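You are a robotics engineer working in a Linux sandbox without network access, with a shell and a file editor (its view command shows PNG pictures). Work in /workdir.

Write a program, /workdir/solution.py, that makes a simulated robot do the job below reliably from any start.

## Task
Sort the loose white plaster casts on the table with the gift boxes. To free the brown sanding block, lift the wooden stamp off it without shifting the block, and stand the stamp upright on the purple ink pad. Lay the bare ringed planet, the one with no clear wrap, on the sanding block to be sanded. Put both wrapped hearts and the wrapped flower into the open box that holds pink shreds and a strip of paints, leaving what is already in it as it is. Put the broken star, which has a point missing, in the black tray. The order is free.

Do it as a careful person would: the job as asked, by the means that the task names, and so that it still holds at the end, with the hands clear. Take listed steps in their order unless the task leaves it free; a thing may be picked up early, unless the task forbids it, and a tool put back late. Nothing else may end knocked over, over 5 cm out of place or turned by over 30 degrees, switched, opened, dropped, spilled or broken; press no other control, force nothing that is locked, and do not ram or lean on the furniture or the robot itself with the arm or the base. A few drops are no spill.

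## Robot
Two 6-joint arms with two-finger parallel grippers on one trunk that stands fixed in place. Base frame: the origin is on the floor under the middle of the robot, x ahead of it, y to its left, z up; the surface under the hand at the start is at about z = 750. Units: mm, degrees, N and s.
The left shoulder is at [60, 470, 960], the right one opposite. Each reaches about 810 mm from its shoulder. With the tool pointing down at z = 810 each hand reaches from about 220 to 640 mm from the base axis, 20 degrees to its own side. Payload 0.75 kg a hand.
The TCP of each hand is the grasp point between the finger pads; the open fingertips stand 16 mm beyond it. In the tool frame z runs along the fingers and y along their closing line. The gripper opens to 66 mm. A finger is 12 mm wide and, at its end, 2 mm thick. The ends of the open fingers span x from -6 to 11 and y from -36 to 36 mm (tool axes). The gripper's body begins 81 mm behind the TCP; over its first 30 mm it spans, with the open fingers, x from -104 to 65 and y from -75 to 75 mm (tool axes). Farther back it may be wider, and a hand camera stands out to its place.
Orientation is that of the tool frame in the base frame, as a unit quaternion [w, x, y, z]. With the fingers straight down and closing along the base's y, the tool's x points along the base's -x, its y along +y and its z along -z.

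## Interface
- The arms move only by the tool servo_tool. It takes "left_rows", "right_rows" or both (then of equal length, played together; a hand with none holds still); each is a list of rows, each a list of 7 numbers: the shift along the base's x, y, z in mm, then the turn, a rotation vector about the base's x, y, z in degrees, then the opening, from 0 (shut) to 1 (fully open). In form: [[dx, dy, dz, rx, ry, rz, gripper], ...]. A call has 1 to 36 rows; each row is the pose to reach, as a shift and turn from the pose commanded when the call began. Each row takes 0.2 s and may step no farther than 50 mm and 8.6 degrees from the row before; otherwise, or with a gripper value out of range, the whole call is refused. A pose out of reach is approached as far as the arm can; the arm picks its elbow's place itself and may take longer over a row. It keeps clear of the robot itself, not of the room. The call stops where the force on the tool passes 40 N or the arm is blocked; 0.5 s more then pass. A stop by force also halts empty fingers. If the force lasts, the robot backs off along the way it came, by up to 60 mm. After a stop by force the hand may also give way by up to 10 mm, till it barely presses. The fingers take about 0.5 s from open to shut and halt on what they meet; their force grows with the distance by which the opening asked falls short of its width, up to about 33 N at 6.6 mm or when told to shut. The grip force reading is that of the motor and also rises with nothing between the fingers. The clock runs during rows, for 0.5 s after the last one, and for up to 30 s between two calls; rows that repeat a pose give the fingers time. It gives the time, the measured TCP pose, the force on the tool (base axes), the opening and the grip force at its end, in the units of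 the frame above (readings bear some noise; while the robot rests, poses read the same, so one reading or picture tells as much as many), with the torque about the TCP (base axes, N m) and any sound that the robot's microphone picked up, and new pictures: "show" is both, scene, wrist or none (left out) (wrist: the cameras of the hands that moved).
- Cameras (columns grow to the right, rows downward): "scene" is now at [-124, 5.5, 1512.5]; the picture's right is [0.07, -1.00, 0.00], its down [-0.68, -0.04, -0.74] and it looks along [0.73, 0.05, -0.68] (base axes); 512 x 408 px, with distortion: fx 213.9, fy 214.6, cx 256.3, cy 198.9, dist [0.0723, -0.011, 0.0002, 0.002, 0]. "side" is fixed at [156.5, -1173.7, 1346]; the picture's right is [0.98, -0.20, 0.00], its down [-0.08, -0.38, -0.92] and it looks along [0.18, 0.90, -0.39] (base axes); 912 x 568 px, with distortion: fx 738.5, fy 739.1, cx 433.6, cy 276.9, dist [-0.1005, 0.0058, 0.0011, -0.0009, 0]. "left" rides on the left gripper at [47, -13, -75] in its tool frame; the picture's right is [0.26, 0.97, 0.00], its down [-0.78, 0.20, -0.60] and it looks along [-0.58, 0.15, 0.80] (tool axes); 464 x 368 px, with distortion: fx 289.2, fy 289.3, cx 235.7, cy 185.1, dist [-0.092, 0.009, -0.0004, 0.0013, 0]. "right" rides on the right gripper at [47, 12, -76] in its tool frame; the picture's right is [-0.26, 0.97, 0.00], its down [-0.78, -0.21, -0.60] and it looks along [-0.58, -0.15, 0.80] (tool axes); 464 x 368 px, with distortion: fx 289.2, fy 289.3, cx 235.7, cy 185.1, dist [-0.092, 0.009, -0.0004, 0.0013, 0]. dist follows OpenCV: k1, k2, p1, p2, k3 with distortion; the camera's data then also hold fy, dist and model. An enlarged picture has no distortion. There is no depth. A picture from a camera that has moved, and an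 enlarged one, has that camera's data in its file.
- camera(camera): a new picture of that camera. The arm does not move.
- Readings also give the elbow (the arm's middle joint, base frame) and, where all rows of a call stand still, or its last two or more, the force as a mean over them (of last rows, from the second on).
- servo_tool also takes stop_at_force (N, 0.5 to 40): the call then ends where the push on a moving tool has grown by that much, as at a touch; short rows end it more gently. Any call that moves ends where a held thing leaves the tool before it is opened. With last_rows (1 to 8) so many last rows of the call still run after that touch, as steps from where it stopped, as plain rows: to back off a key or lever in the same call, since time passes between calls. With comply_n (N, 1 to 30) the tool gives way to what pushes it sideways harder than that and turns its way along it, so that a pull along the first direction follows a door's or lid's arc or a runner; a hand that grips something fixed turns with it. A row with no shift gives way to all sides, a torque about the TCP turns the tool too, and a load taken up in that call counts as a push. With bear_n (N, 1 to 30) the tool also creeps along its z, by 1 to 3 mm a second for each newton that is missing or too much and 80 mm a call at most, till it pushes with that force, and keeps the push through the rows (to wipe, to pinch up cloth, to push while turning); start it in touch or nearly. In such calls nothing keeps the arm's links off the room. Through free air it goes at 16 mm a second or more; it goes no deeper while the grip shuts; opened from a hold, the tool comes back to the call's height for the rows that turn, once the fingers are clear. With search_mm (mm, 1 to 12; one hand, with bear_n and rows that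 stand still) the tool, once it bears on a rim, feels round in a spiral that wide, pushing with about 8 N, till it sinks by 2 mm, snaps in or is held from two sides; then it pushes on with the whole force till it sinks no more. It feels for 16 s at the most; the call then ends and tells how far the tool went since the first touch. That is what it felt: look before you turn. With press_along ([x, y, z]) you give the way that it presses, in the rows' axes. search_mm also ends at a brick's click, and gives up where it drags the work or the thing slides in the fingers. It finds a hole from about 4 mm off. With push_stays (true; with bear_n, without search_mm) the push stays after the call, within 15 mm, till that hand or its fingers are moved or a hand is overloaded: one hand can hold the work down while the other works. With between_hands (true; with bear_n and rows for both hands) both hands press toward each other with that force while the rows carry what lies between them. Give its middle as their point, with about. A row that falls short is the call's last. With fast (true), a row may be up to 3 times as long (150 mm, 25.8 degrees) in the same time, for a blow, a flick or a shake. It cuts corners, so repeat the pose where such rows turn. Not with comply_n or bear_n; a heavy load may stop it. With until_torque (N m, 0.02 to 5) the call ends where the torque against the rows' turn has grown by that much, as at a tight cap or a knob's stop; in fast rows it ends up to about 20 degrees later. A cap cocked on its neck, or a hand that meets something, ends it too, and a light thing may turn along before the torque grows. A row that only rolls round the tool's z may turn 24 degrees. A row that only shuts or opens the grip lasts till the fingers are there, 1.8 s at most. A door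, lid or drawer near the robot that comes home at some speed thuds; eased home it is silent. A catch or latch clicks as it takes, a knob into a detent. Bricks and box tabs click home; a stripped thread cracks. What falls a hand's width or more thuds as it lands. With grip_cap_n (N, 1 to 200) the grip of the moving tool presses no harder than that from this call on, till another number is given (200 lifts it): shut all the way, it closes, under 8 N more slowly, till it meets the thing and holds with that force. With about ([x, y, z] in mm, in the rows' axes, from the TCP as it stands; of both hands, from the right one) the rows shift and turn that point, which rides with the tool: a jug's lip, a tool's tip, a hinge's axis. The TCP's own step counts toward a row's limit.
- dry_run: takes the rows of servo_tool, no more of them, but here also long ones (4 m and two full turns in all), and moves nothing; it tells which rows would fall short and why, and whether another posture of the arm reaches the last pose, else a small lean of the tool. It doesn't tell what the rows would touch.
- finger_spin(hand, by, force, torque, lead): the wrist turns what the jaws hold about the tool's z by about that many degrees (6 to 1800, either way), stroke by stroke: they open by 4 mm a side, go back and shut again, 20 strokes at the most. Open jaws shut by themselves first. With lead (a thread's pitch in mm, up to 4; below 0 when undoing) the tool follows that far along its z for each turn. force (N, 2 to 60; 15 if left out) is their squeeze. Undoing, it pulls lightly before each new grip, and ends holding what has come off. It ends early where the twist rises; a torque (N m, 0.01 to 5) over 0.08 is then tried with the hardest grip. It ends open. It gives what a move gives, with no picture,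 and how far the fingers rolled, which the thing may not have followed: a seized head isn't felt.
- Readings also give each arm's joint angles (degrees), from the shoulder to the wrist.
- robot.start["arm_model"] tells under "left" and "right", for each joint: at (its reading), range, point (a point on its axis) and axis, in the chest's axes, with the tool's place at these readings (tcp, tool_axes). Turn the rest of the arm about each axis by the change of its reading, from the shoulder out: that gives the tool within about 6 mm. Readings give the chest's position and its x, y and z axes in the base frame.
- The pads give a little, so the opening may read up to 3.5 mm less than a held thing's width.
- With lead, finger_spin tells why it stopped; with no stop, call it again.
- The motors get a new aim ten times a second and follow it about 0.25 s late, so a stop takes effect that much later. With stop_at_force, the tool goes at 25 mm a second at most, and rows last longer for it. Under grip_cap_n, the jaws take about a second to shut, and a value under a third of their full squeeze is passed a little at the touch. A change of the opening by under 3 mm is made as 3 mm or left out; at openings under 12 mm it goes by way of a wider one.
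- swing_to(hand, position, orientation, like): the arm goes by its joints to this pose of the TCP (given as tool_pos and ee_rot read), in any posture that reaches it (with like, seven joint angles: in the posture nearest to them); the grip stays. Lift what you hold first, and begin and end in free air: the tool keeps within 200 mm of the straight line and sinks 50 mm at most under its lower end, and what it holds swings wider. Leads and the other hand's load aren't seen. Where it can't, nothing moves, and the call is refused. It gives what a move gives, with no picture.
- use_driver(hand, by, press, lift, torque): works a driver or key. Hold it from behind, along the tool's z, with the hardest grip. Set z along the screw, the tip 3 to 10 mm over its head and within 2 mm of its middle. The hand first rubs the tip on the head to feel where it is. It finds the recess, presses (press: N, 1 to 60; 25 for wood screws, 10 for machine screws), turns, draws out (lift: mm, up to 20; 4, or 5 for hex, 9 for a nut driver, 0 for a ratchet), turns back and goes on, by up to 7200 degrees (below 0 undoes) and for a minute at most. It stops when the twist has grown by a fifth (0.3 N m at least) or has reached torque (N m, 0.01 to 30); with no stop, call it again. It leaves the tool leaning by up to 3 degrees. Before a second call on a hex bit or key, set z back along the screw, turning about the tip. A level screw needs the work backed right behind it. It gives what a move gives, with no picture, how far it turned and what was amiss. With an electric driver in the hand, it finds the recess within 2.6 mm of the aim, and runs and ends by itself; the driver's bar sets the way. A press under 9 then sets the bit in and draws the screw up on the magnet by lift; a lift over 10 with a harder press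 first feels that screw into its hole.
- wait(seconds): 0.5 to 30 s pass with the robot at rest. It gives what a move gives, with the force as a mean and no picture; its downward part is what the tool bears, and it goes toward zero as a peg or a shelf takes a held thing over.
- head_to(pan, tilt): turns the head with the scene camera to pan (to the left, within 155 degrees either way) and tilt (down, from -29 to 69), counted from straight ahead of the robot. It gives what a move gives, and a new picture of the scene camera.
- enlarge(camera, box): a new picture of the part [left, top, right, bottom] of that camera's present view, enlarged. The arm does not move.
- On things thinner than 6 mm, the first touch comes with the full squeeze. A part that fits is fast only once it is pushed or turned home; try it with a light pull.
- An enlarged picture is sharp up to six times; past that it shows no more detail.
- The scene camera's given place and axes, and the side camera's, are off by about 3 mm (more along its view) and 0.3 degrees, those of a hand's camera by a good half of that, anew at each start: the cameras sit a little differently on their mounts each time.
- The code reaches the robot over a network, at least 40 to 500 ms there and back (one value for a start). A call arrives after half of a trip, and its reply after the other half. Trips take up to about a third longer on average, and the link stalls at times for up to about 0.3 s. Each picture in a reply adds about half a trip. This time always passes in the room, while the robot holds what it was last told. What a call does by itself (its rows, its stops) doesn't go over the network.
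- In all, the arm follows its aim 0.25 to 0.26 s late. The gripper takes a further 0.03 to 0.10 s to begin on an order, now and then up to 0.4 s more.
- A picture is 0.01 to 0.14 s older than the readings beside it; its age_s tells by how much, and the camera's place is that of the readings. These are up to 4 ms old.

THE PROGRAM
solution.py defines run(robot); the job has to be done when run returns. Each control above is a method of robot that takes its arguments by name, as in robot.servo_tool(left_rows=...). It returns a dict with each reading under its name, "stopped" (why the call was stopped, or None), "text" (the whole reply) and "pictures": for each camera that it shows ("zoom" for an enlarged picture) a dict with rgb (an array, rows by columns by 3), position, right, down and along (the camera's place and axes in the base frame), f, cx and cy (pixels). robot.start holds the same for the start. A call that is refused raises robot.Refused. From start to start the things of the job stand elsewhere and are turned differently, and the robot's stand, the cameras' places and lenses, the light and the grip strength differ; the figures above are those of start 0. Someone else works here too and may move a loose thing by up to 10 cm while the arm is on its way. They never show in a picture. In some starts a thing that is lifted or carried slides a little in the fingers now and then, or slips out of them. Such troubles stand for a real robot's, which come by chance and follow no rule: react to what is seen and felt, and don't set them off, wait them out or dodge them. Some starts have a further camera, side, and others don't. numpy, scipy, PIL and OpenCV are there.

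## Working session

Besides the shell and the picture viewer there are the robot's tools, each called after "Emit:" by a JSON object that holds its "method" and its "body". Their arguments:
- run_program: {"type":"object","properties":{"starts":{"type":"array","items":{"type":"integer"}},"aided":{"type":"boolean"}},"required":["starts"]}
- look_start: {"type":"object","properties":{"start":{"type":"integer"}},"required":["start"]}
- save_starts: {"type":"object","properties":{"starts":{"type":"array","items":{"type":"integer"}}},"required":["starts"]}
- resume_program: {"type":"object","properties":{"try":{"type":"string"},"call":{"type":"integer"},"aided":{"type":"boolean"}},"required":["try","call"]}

Start 0 reads:
time_s: 0.0
left_tool_pos: [349.4, 230.6, 991.0]
left_ee_rot: [-0.004, 0.0, 1.0, 0.003]
left_force: [0.2, 0.3, 0.1]
left_moment: [-0.01, 0.05, 0.06]
left_finger_gap: 65.9
left_grip_force: 0.0
left_joint angles: [39.6, 4.7, 0.0, 97.4, 0.0, 78.4, 39.5]
left_elbow: [124.9, 416.0, 1254.2]
right_tool_pos: [340.0, -98.0, 1037.1]
right_ee_rot: [-0.004, -0.001, 1.0, -0.005]
right_force: [-0.1, 0.2, 0.5]
right_moment: [0.02, 0.0, -0.01]
right_finger_gap: 65.9
right_grip_force: 0.0
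right_joint angles: [53.0, 22.3, 0.0, 63.5, 0.0, 94.9, 52.9]
right_elbow: [161.9, -335.1, 1215.1]
chest position: [-0.0, -0.2, 960.1]
chest axes: [[1.0, 0.0, 0.0], [0.0, 1.0, 0.0], [0.0, 0.0, 1.0]]
head pan, tilt: [3.8, 42.6]
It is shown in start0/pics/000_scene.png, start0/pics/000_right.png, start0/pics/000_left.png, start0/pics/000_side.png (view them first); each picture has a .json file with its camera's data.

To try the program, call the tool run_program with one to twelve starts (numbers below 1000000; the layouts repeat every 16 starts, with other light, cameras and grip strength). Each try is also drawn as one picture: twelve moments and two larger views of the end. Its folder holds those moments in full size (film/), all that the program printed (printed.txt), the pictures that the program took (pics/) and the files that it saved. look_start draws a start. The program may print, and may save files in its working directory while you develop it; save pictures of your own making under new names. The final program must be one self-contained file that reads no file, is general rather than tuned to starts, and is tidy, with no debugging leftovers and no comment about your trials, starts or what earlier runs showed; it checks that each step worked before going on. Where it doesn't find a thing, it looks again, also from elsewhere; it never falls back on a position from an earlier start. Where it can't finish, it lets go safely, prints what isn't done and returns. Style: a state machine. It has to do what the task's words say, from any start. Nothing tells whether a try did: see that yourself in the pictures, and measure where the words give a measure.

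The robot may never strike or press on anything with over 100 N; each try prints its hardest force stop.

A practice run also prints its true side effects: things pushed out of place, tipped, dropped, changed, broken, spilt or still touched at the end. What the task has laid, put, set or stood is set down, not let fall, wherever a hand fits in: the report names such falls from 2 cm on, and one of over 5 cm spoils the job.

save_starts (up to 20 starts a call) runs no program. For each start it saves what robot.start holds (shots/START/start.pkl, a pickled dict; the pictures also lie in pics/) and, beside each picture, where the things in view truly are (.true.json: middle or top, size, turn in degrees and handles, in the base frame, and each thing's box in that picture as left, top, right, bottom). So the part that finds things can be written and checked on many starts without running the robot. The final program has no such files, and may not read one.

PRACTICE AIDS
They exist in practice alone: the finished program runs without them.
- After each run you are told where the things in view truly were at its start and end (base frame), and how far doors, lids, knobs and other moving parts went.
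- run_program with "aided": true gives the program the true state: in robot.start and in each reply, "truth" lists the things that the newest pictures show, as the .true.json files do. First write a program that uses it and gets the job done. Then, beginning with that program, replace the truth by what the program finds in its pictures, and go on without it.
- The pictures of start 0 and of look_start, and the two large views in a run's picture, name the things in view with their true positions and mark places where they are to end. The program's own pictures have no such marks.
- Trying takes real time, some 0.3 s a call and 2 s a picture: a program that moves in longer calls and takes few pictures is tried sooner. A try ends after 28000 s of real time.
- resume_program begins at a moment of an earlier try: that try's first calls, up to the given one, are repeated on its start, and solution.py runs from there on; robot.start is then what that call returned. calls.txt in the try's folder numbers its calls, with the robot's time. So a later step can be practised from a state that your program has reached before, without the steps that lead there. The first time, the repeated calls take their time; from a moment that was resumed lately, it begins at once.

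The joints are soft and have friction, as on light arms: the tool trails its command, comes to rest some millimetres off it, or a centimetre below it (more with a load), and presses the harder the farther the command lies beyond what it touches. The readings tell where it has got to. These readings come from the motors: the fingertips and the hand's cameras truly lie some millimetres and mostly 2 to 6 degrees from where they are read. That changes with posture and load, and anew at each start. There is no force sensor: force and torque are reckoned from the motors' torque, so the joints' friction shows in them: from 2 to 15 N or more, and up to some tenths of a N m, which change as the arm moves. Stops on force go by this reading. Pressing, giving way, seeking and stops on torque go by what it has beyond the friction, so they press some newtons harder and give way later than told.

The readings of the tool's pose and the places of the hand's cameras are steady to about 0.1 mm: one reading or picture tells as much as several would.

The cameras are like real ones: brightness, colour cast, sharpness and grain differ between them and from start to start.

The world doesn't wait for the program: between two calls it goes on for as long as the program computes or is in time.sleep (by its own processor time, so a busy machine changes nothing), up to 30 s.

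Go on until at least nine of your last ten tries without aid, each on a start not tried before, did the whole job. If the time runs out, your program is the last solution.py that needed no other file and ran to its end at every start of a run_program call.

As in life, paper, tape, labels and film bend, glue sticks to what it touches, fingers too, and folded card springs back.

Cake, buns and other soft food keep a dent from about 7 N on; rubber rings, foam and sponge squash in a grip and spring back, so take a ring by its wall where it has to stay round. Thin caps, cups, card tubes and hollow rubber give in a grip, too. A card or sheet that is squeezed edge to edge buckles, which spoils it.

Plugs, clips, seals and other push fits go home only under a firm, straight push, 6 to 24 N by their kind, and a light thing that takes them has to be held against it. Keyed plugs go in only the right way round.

```bash
cd /workdir; ls -laR . | head -50; nproc; free -g; python3 -V; pip list 2>/dev/null
```

```text
.:
total 16
drwxr-xr-x  4 agent agent 4096 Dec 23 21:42 .
drwxr-xr-x 22 root  root  4096 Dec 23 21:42 ..
drwxr-xr-x  2 agent agent 4096 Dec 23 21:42 pics
drwxr-xr-x  3 agent agent 4096 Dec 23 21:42 start0

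./pics:
total 8
drwxr-xr-x 2 agent agent 4096 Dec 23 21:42 .
drwxr-xr-x 4 agent agent 4096 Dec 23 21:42 ..

./start0:
total 12
drwxr-xr-x 3 agent agent 4096 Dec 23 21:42 .
drwxr-xr-x 4 agent agent 4096 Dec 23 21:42 ..
drwxr-xr-x 2 agent agent 4096 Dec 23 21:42 pics

./start0/pics:
total 1552
drwxr-xr-x 2 agent agent   4096 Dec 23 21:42 .
drwxr-xr-x 3 agent agent   4096 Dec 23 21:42 ..
-rw-r--r-- 1 agent agent    273 Jan  1  1970 000_left.json
-rw-r--r-- 1 agent agent 268368 Jan  1  1970 000_left.png
-rw-r--r-- 1 agent agent    274 Jan  1  1970 000_right.json
-rw-r--r-- 1 agent agent 270700 Jan  1  1970 000_right.png
-rw-r--r-- 1 agent agent    271 Jan  1  1970 000_scene.json
-rw-r--r-- 1 agent agent 267994 Jan  1  1970 000_scene.png
-rw-r--r-- 1 agent agent    275 Jan  1  1970 000_side.json
-rw-r--r-- 1 agent agent 746893 Jan  1  1970 000_side.png
2
               total        used        free      shared  buff/cache   available
Mem:               3           0           3           0           0           3
Swap:              0           0           0
Python 3.13.15
```

View /workdir/start0/pics/000_scene.png

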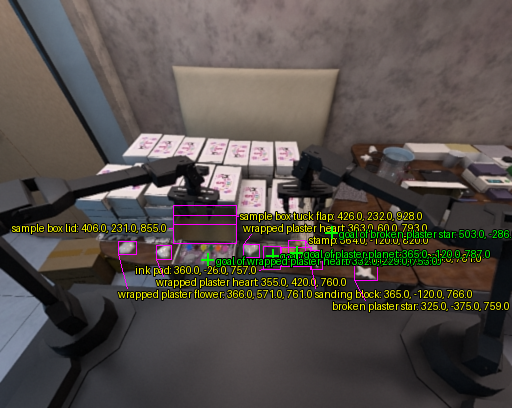

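View /workdir/start0/pics/000_right.png

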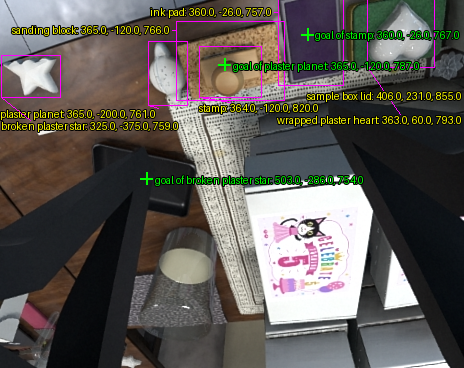

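View /workdir/start0/pics/000_left.png

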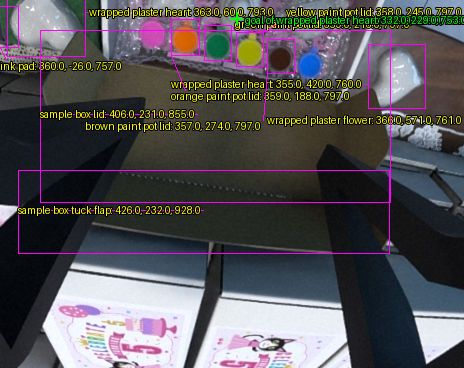

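View /workdir/start0/pics/000_side.png

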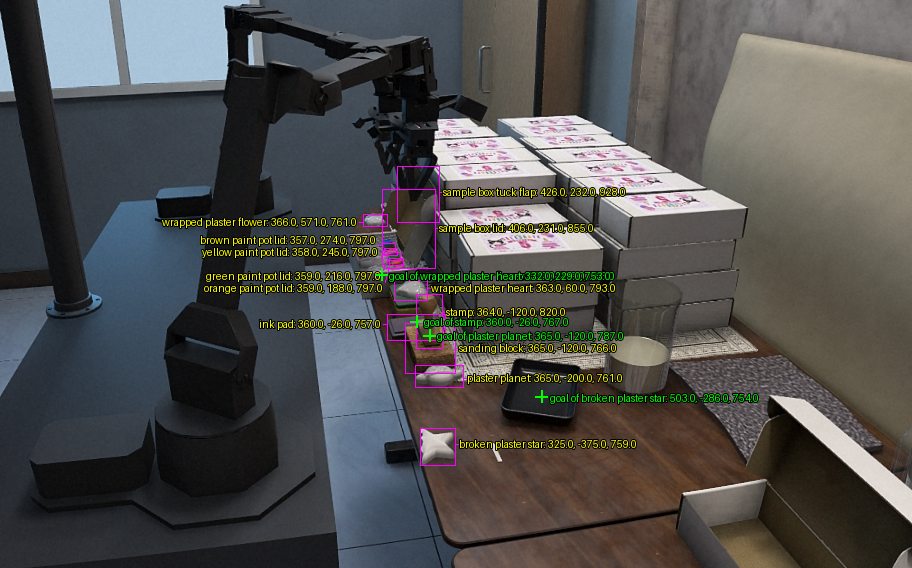

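Emit:
{"method": "save_starts", "body": {"starts": [0,1,2,3,4,5,6,7,8,9,10,11,12,13,14,15]}}

```text
shots/0: start.pkl, pics/000_scene.true.json, pics/000_right.true.json, pics/000_left.true.json, pics/000_side.true.json
shots/1: start.pkl, pics/000_scene.true.json, pics/000_right.true.json, pics/000_left.true.json, pics/000_side.true.json
shots/2: start.pkl, pics/000_scene.true.json, pics/000_right.true.json, pics/000_left.true.json, pics/000_side.true.json
shots/3: start.pkl, pics/000_scene.true.json, pics/000_right.true.json, pics/000_left.true.json, pics/000_side.true.json
shots/4: start.pkl, pics/000_scene.true.json, pics/000_right.true.json, pics/000_left.true.json, pics/000_side.true.json
shots/5: start.pkl, pics/000_scene.true.json, pics/000_right.true.json, pics/000_left.true.json, pics/000_side.true.json
shots/6: start.pkl, pics/000_scene.true.json, pics/000_right.true.json, pics/000_left.true.json, pics/000_side.true.json
shots/7: start.pkl, pics/000_scene.true.json, pics/000_right.true.json, pics/000_left.true.json, pics/000_side.true.json
shots/8: start.pkl, pics/000_scene.true.json, pics/000_right.true.json, pics/000_left.true.json, pics/000_side.true.json
shots/9: start.pkl, pics/000_scene.true.json, pics/000_right.true.json, pics/000_left.true.json, pics/000_side.true.json
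shots/10: start.pkl, pics/000_scene.true.json, pics/000_right.true.json, pics/000_left.true.json, pics/000_side.true.json
shots/11: start.pkl, pics/000_scene.true.json, pics/000_right.true.json, pics/000_left.true.json, pics/000_side.true.json
shots/12: start.pkl, pics/000_scene.true.json, pics/000_right.true.json, pics/000_left.true.json, pics/000_side.true.json
shots/13: start.pkl, pics/000_scene.true.json, pics/000_right.true.json, pics/000_left.true.json, pics/000_side.true.json
shots/14: start.pkl, pics/000_scene.true.json, pics/000_right.true.json, pics/000_left.true.json, pics/000_side.true.json
shots/15: start.pkl, pics/000_scene.true.json, pics/000_right.true.json, pics/000_left.true.json, pics/000_side.true.json
```

```bash
cd /workdir; cat start0/pics/*.json; python3 -c "
import numpy, scipy, cv2, PIL; print(numpy.__version__, scipy.__version__, cv2.__version__, PIL.__version__)
import pkgutil; print([m.name for m in pkgutil.iter_modules() if 'site' in str(m.module_finder)])"; which gcc g++ cc
```

```text
{"position": [302.8, 217.8, 1066.9], "right": [-0.2563, 0.9665, 0.0068], "down": [0.7788, 0.2024, 0.5939], "along": [0.5726, 0.1574, -0.8046], "f": 289.2, "cx": 235.7, "cy": 185.1, "fy": 289.3, "dist": [-0.092, 0.009, -0.0004, 0.0013, 0], "model": "radial", "age_s": 0.047}{"position": [293.5, -85.9, 1113.3], "right": [0.2533, 0.9673, -0.0124], "down": [0.7797, -0.1966, 0.5945], "along": [0.5727, -0.1602, -0.804], "f": 289.2, "cx": 235.7, "cy": 185.1, "fy": 289.3, "dist": [-0.092, 0.009, -0.0004, 0.0013, 0], "model": "radial", "age_s": 0.029}{"position": [-124.0, 5.5, 1512.5], "right": [0.0659, -0.9978, 0.0], "down": [-0.6753, -0.0446, -0.7362], "along": [0.7346, 0.0485, -0.6768], "f": 213.9, "cx": 256.3, "cy": 198.9, "fy": 214.6, "dist": [0.0723, -0.011, 0.0002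, 0.002, 0], "model": "radial", "age_s": 0.051}{"position": [156.5, -1173.7, 1346.0], "right": [0.98, -0.1992, 0.0], "down": [-0.0777, -0.3824, -0.9207], "along": [0.1834, 0.9023, -0.3902], "f": 738.5, "cx": 433.6, "cy": 276.9, "fy": 739.1, "dist": [-0.1005, 0.0058, 0.0011, -0.0009, 0], "model": "radial", "age_s": 0.079}2.3.5 1.16.1 4.12.0 12.3.0
['OpenGL', 'PIL', 'absl', 'etils', 'fsspec', 'glfw', 'importlib_resources', 'mujoco', 'numpy', 'scipy', 'typing_extensions', 'zipp']which: no gcc in (/usr/local/sbin:/usr/local/bin:/usr/sbin:/usr/bin:/sbin:/bin)
which: no g++ in (/usr/local/sbin:/usr/local/bin:/usr/sbin:/usr/bin:/sbin:/bin)
which: no cc in (/usr/local/sbin:/usr/local/bin:/usr/sbin:/usr/bin:/sbin:/bin)
```

```bash
cd /workdir; ls -la shots/0 shots/0/pics; cat shots/0/pics/000_scene.true.json; echo; cat shots/0/pics/000_side.true.json; python3 -c "
import pickle
s=pickle.load(open('shots/0/start.pkl','rb'))
for k,v in s.items():
    if k=='pictures':
        for c,p in v.items(): print(c,{a:(b if a!='rgb' else b.shape) for a,b in p.items()})
    else: print(k,':',v)
"
```

```text
shots/0:
total 3148
drwxr-xr-x  3 agent agent    4096 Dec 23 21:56 .
drwxr-xr-x 18 agent agent    4096 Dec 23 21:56 ..
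drwxr-xr-x  2 agent agent    4096 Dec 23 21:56 pics
-rw-r--r--  1 agent agent 3210758 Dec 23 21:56 start.pkl

shots/0/pics:
total 1548
drwxr-xr-x 2 agent agent   4096 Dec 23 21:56 .
drwxr-xr-x 3 agent agent   4096 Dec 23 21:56 ..
-rw-r--r-- 1 agent agent    273 Jan  1  1970 000_left.json
-rw-r--r-- 1 agent agent 265539 Jan  1  1970 000_left.png
-rw-r--r-- 1 agent agent   2952 Jan  1  1970 000_left.true.json
-rw-r--r-- 1 agent agent    274 Jan  1  1970 000_right.json
-rw-r--r-- 1 agent agent 257981 Jan  1  1970 000_right.png
-rw-r--r-- 1 agent agent   2872 Jan  1  1970 000_right.true.json
-rw-r--r-- 1 agent agent    271 Jan  1  1970 000_scene.json
-rw-r--r-- 1 agent agent 263664 Jan  1  1970 000_scene.png
-rw-r--r-- 1 agent agent   2973 Jan  1  1970 000_scene.true.json
-rw-r--r-- 1 agent agent    275 Jan  1  1970 000_side.json
-rw-r--r-- 1 agent agent 752120 Jan  1  1970 000_side.png
-rw-r--r-- 1 agent agent   3060 Jan  1  1970 000_side.true.json
{"time_s": 0.0, "things": [{"name": "stamp", "centre": [364.0, -120.0, 820.0], "size": [60.0, 30.0, 78.0], "yaw": -90.0, "tilt": 1, "foot_top_z": [780.0, 859.0], "box": [288, 240, 305, 257]}, {"name": "ink pad", "centre": [360.0, -26.0, 757.0], "size": [94.0, 64.0, 13.0], "yaw": 0.0, "tilt": 1, "foot_top_z": [750.0, 765.0], "box": [263, 246, 280, 269]}, {"name": "wrapped plaster heart", "centre": [355.0, 420.0, 760.0], "size": [55.0, 54.0, 20.0], "yaw": -169.0, "tilt": 0, "foot_top_z": [750.0, 771.0], "box": [156, 245, 171, 259]}, {"name": "sample box", "top": [332.0, 229.0, 753.0], "size": [203.0, 98.0], "yaw": -88.0}, {"name": "wrapped plaster flower", "centre": [366.0, 571.0, 761.0], "size": [60.0, 44.0, 20.0], "yaw": -17.0, "tilt": 1, "foot_top_z": [750.0, 772.0], "box": [118, 241, 136, 254]}, {"name": "wrapped plaster heart",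 "centre": [363.0, 60.0, 793.0], "size": [55.0, 54.0, 20.0], "yaw": -90.0, "tilt": 1, "foot_top_z": [782.0, 803.0], "box": [243, 244, 259, 257]}, {"name": "plaster planet", "centre": [365.0, -200.0, 761.0], "size": [76.0, 46.0, 19.0], "yaw": 0.0, "tilt": 1, "foot_top_z": [750.0, 771.0], "box": [310, 250, 322, 269]}, {"name": "sanding block", "centre": [365.0, -120.0, 766.0], "size": [110.0, 62.0, 30.0], "yaw": -90.0, "tilt": 1, "foot_top_z": [750.0, 782.0], "box": [281, 247, 311, 266]}, {"name": "broken plaster star", "centre": [325.0, -375.0, 759.0], "size": [66.0, 44.0, 18.0], "yaw": 80.0, "tilt": 0, "foot_top_z": [750.0, 768.0], "box": [354, 265, 377, 280]}, {"name": "black tray", "top": [503.0, -286.0, 754.0], "size": [130.0, 86.0], "yaw": 65.0}, {"name": "sample box tuck flap", "centre": [426.0, 232.0, 928.0], "handles": [[427.0, 232.0, 951.0]], "moves": "turns", "axis": [-0.03, 1.0, 0.0], "pivot": [431.0, 232.0, 903.0], "now": 59.0, "shut_open": [0.0, 90.0], "box": [173, 205, 236, 224]}, {"name": "sample box lid", "centre": [406.0, 231.0, 855.0], "handles": [[430.0, 232.0, 904.0]], "moves": "turns", "axis": [-0.03, 1.0, 0.0], "pivot": [386.0, 231.0, 805.0], "now": 115.0, "shut_open": [0.0, 150.0], "box": [173, 215, 236, 243]}, {"name": "green paint pot lid", "centre": [359.0, 216.0, 797.0], "handles": [[345.0, 216.0, 792.0]], "moves": "turns", "axis": [-0.03, 1.0, 0.0], "pivot": [373.0, 217.0, 800.0], "now": -0.0, "shut_open": [0.0, 160.0]}, {"name": "yellow paint pot lid", "centre": [358.0, 245.0, 797.0], "handles": [[344.0, 245.0, 792.0]], "moves": "turns", "axis": [-0.03, 1.0, 0.0], "pivot": [372.0, 245.0, 800.0], "now": -0.0, "shut_open": [0.0, 160.0]}, {"name": "orange paint pot lid", "centre": [359.0, 188.0, 797.0], "handles": [[346.0, 187.0, 792.0]], "moves":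 "turns", "axis": [-0.03, 1.0, 0.0], "pivot": [373.0, 188.0, 800.0], "now": -0.0, "shut_open": [0.0, 160.0]}, {"name": "brown paint pot lid", "centre": [357.0, 274.0, 797.0], "handles": [[344.0, 273.0, 792.0]], "moves": "turns", "axis": [-0.03, 1.0, 0.0], "pivot": [371.0, 274.0, 800.0], "now": -0.0, "shut_open": [0.0, 160.0]}]}
{"time_s": 0.0, "things": [{"name": "stamp", "centre": [364.0, -120.0, 820.0], "size": [60.0, 30.0, 78.0], "yaw": -90.0, "tilt": 1, "foot_top_z": [780.0, 859.0], "box": [416, 294, 442, 348]}, {"name": "ink pad", "centre": [360.0, -26.0, 757.0], "size": [94.0, 64.0, 13.0], "yaw": 0.0, "tilt": 1, "foot_top_z": [750.0, 765.0], "box": [387, 314, 445, 340]}, {"name": "wrapped plaster heart", "centre": [355.0, 420.0, 760.0], "size": [55.0, 54.0, 20.0], "yaw": -169.0, "tilt": 0, "foot_top_z": [750.0, 771.0]}, {"name": "sample box", "top": [332.0, 229.0, 753.0], "size": [203.0, 98.0], "yaw": -88.0}, {"name": "wrapped plaster flower", "centre": [366.0, 571.0, 761.0], "size": [60.0, 44.0, 20.0], "yaw": -17.0, "tilt": 1, "foot_top_z": [750.0, 772.0], "box": [363, 214, 387, 226]}, {"name": "wrapped plaster heart", "centre": [363.0, 60.0, 793.0], "size": [55.0, 54.0, 20.0], "yaw": -90.0, "tilt": 1, "foot_top_z": [782.0, 803.0], "box": [394, 280, 427, 300]}, {"name": "plaster planet", "centre": [365.0, -200.0, 761.0], "size": [76.0, 46.0, 19.0], "yaw": 0.0, "tilt": 1, "foot_top_z": [750.0, 771.0], "box": [415, 365, 463, 387]}, {"name": "sanding block", "centre": [365.0, -120.0, 766.0], "size": [110.0, 62.0, 30.0], "yaw": -90.0, "tilt": 1, "foot_top_z": [750.0, 782.0], "box": [405, 323, 455, 373]}, {"name": "broken plaster star", "centre": [325.0, -375.0, 759.0], "size": [66.0, 44.0, 18.0], "yaw": 80.0, "tilt": 0, "foot_top_z": [750.0, 768.0], "box": [420, 428,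 455, 465]}, {"name": "black tray", "top": [503.0, -286.0, 754.0], "size": [130.0, 86.0], "yaw": 65.0}, {"name": "sample box tuck flap", "centre": [426.0, 232.0, 928.0], "handles": [[427.0, 232.0, 951.0]], "moves": "turns", "axis": [-0.03, 1.0, 0.0], "pivot": [431.0, 232.0, 903.0], "now": 59.0, "shut_open": [0.0, 90.0], "box": [397, 166, 439, 222]}, {"name": "sample box lid", "centre": [406.0, 231.0, 855.0], "handles": [[430.0, 232.0, 904.0]], "moves": "turns", "axis": [-0.03, 1.0, 0.0], "pivot": [386.0, 231.0, 805.0], "now": 115.0, "shut_open": [0.0, 150.0], "box": [382, 189, 435, 268]}, {"name": "green paint pot lid", "centre": [359.0, 216.0, 797.0], "handles": [[345.0, 216.0, 792.0]], "moves": "turns", "axis": [-0.03, 1.0, 0.0], "pivot": [373.0, 217.0, 800.0], "now": -0.0, "shut_open": [0.0, 160.0], "box": [387, 252, 400, 260]}, {"name": "yellow paint pot lid", "centre": [358.0, 245.0, 797.0], "handles": [[344.0, 245.0, 792.0]], "moves": "turns", "axis": [-0.03, 1.0, 0.0], "pivot": [372.0, 245.0, 800.0], "now": -0.0, "shut_open": [0.0, 160.0], "box": [384, 248, 397, 255]}, {"name": "orange paint pot lid", "centre": [359.0, 188.0, 797.0], "handles": [[346.0, 187.0, 792.0]], "moves": "turns", "axis": [-0.03, 1.0, 0.0], "pivot": [373.0, 188.0, 800.0], "now": -0.0, "shut_open": [0.0, 160.0], "box": [389, 258, 403, 265]}, {"name": "brown paint pot lid", "centre": [357.0, 274.0, 797.0], "handles": [[344.0, 273.0, 792.0]], "moves": "turns", "axis": [-0.03, 1.0, 0.0], "pivot": [371.0, 274.0, 800.0], "now": -0.0, "shut_open": [0.0, 160.0], "box": [382, 243, 395, 250]}]}stopped : None
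text : time_s: 0.0
left_tool_pos: [349.4, 230.6, 991.0]
left_ee_rot: [-0.004, 0.0, 1.0, 0.003]
left_force: [0.2, 0.3, 0.1]
left_moment: [-0.01, 0.05, 0.06]
left_finger_gap: 65.9
left_grip_force: 0.0
left_joint angles: [39.6, 4.7, 0.0, 97.4, 0.0, 78.4, 39.5]
left_elbow: [124.9, 416.0, 1254.2]
right_tool_pos: [340.0, -98.0, 1037.1]
right_ee_rot: [-0.004, -0.001, 1.0, -0.005]
right_force: [-0.1, 0.2, 0.5]
right_moment: [0.02, 0.0, -0.01]
right_finger_gap: 65.9
right_grip_force: 0.0
right_joint angles: [53.0, 22.3, 0.0, 63.5, 0.0, 94.9, 52.9]
right_elbow: [161.9, -335.1, 1215.1]
chest position: [-0.0, -0.2, 960.1]
chest axes: [[1.0, 0.0, 0.0], [0.0, 1.0, 0.0], [0.0, 0.0, 1.0]]
head pan, tilt: [3.8, 42.6]
time_s : 0.0
left_tool_pos : [349.4, 230.6, 991.0]
left_ee_rot : [-0.004, 0.0, 1.0, 0.003]
left_force : [0.2, 0.3, 0.1]
left_moment : [-0.01, 0.05, 0.06]
left_finger_gap : 65.9
left_grip_force : 0.0
left_joint angles : [39.6, 4.7, 0.0, 97.4, 0.0, 78.4, 39.5]
left_elbow : [124.9, 416.0, 1254.2]
right_tool_pos : [340.0, -98.0, 1037.1]
right_ee_rot : [-0.004, -0.001, 1.0, -0.005]
right_force : [-0.1, 0.2, 0.5]
right_moment : [0.02, 0.0, -0.01]
right_finger_gap : 65.9
right_grip_force : 0.0
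right_joint angles : [53.0, 22.3, 0.0, 63.5, 0.0, 94.9, 52.9]
right_elbow : [161.9, -335.1, 1215.1]
chest position : [-0.0, -0.2, 960.1]
chest axes : [[1.0, 0.0, 0.0], [0.0, 1.0, 0.0], [0.0, 0.0, 1.0]]
head pan, tilt : [3.8, 42.6]
scene {'position': array([-124. ,    5.5, 1512.5]), 'right': array([ 0.0659, -0.9978,  0.    ]), 'down': array([-0.6753, -0.0446, -0.7362]), 'along': array([ 0.7346,  0.0485, -0.6768]), 'f': 213.9, 'cx': 256.3, 'cy': 198.9, 'fy': 214.6, 'dist': array([ 0.0723, -0.011 ,  0.0002,  0.002 ,  0.    ]), 'model': 'radial', 'age_s': 0.051, 'rgb': (408, 512, 3)}
right {'position': array([ 293.5,  -85.9, 1113.3]), 'right': array([ 0.2533,  0.9673, -0.0124]), 'down': array([ 0.7797, -0.1966,  0.5945]), 'along': array([ 0.5727, -0.1602, -0.804 ]), 'f': 289.2, 'cx': 235.7, 'cy': 185.1, 'fy': 289.3, 'dist': array([-0.092 ,  0.009 , -0.0004,  0.0013,  0.    ]), 'model': 'radial', 'age_s': 0.029, 'rgb': (368, 464, 3)}
left {'position': array([ 302.8,  217.8, 1066.9]), 'right': array([-0.2563,  0.9665,  0.0068]), 'down': array([0.7788, 0.2024, 0.5939]), 'along': array([ 0.5726,  0.1574, -0.8046]), 'f': 289.2, 'cx': 235.7, 'cy': 185.1, 'fy': 289.3, 'dist': array([-0.092 ,  0.009 , -0.0004,  0.0013,  0.    ]), 'model': 'radial', 'age_s': 0.047, 'rgb': (368, 464, 3)}
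side {'position': array([  156.5, -1173.7,  1346. ]), 'right': array([ 0.98  , -0.1992,  0.    ]), 'down': array([-0.0777, -0.3824, -0.9207]), 'along': array([ 0.1834,  0.9023, -0.3902]), 'f': 738.5, 'cx': 433.6, 'cy': 276.9, 'fy': 739.1, 'dist': array([-0.1005,  0.0058,  0.0011, -0.0009,  0.    ]), 'model': 'radial', 'age_s': 0.079, 'rgb': (568, 912, 3)}
arm_model : {'left': {'at': [39.6, 4.71, 0.0, 97.44, 0.0, 78.39, 39.52], 'range': [[-175.0, 175.0], [-104.0, 70.0], [0.0, 0.0], [2.0, 178.0], [-175.0, 175.0], [-105.0, 126.0], [-175.0, 175.0]], 'point': [[60.0, 470.0, -48.0], [60.0, 470.0, 0.0], [60.0, 470.0, 0.0], [124.7, 416.5, 294.1], [275.3, 291.8, 252.0], [350.7, 229.5, 231.0], [349.9, 230.2, 126.2]], 'axis': [[0.0, 0.0, -1.0], [0.6375, 0.7705, 0.0], [0.0, 0.0, 0.0], [0.6375, 0.7705, 0.0], [-0.7532, 0.6232, 0.2105], [0.6375, 0.7705, 0.0001], [0.0072, -0.006, 1.0]], 'slides': [False, False, False, False, False, False, False], 'tcp': [349.3, 230.7, 31.2], 'tool_axes': [[-1.0, 0.0007, 0.0064], [0.0008, 1.0, 0.006], [-0.0064, 0.006, -1.0]]}, 'right': {'at': [53.04, 22.32, 0.0, 63.52, 0.0, 94.93, 52.88], 'range': [[-175.0, 175.0], [-104.0, 70.0], [0.0, 0.0], [2.0, 178.0], [-175.0, 175.0], [-105.0, 126.0], [-175.0, 175.0]], 'point': [[60.0, -470.0, -48.1], [60.0, -470.0, 0.0], [60.0, -470.0, 0.0], [161.6, -334.9, 254.9], [281.6, -175.6, 269.4], [341.6, -95.9, 276.7], [340.7, -97.0, 171.9]], 'axis': [[0.0, 0.0, 1.0], [-0.799, 0.6013, 0.0], [0.0, 0.0, 0.0], [-0.799, 0.6013, 0.0], [0.5997, 0.7969, 0.0726], [-0.799, 0.6013, 0.0], [-0.0081, -0.0108, -0.9999]], 'slides': [False, False, False, False, False, False, False], 'tcp': [340.0, -98.0, 76.9], 'tool_axes': [[-1.0, -0.0018, 0.0073], [-0.0019, 0.9999, -0.0107], [-0.0073, -0.0108, -0.9999]]}}
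```

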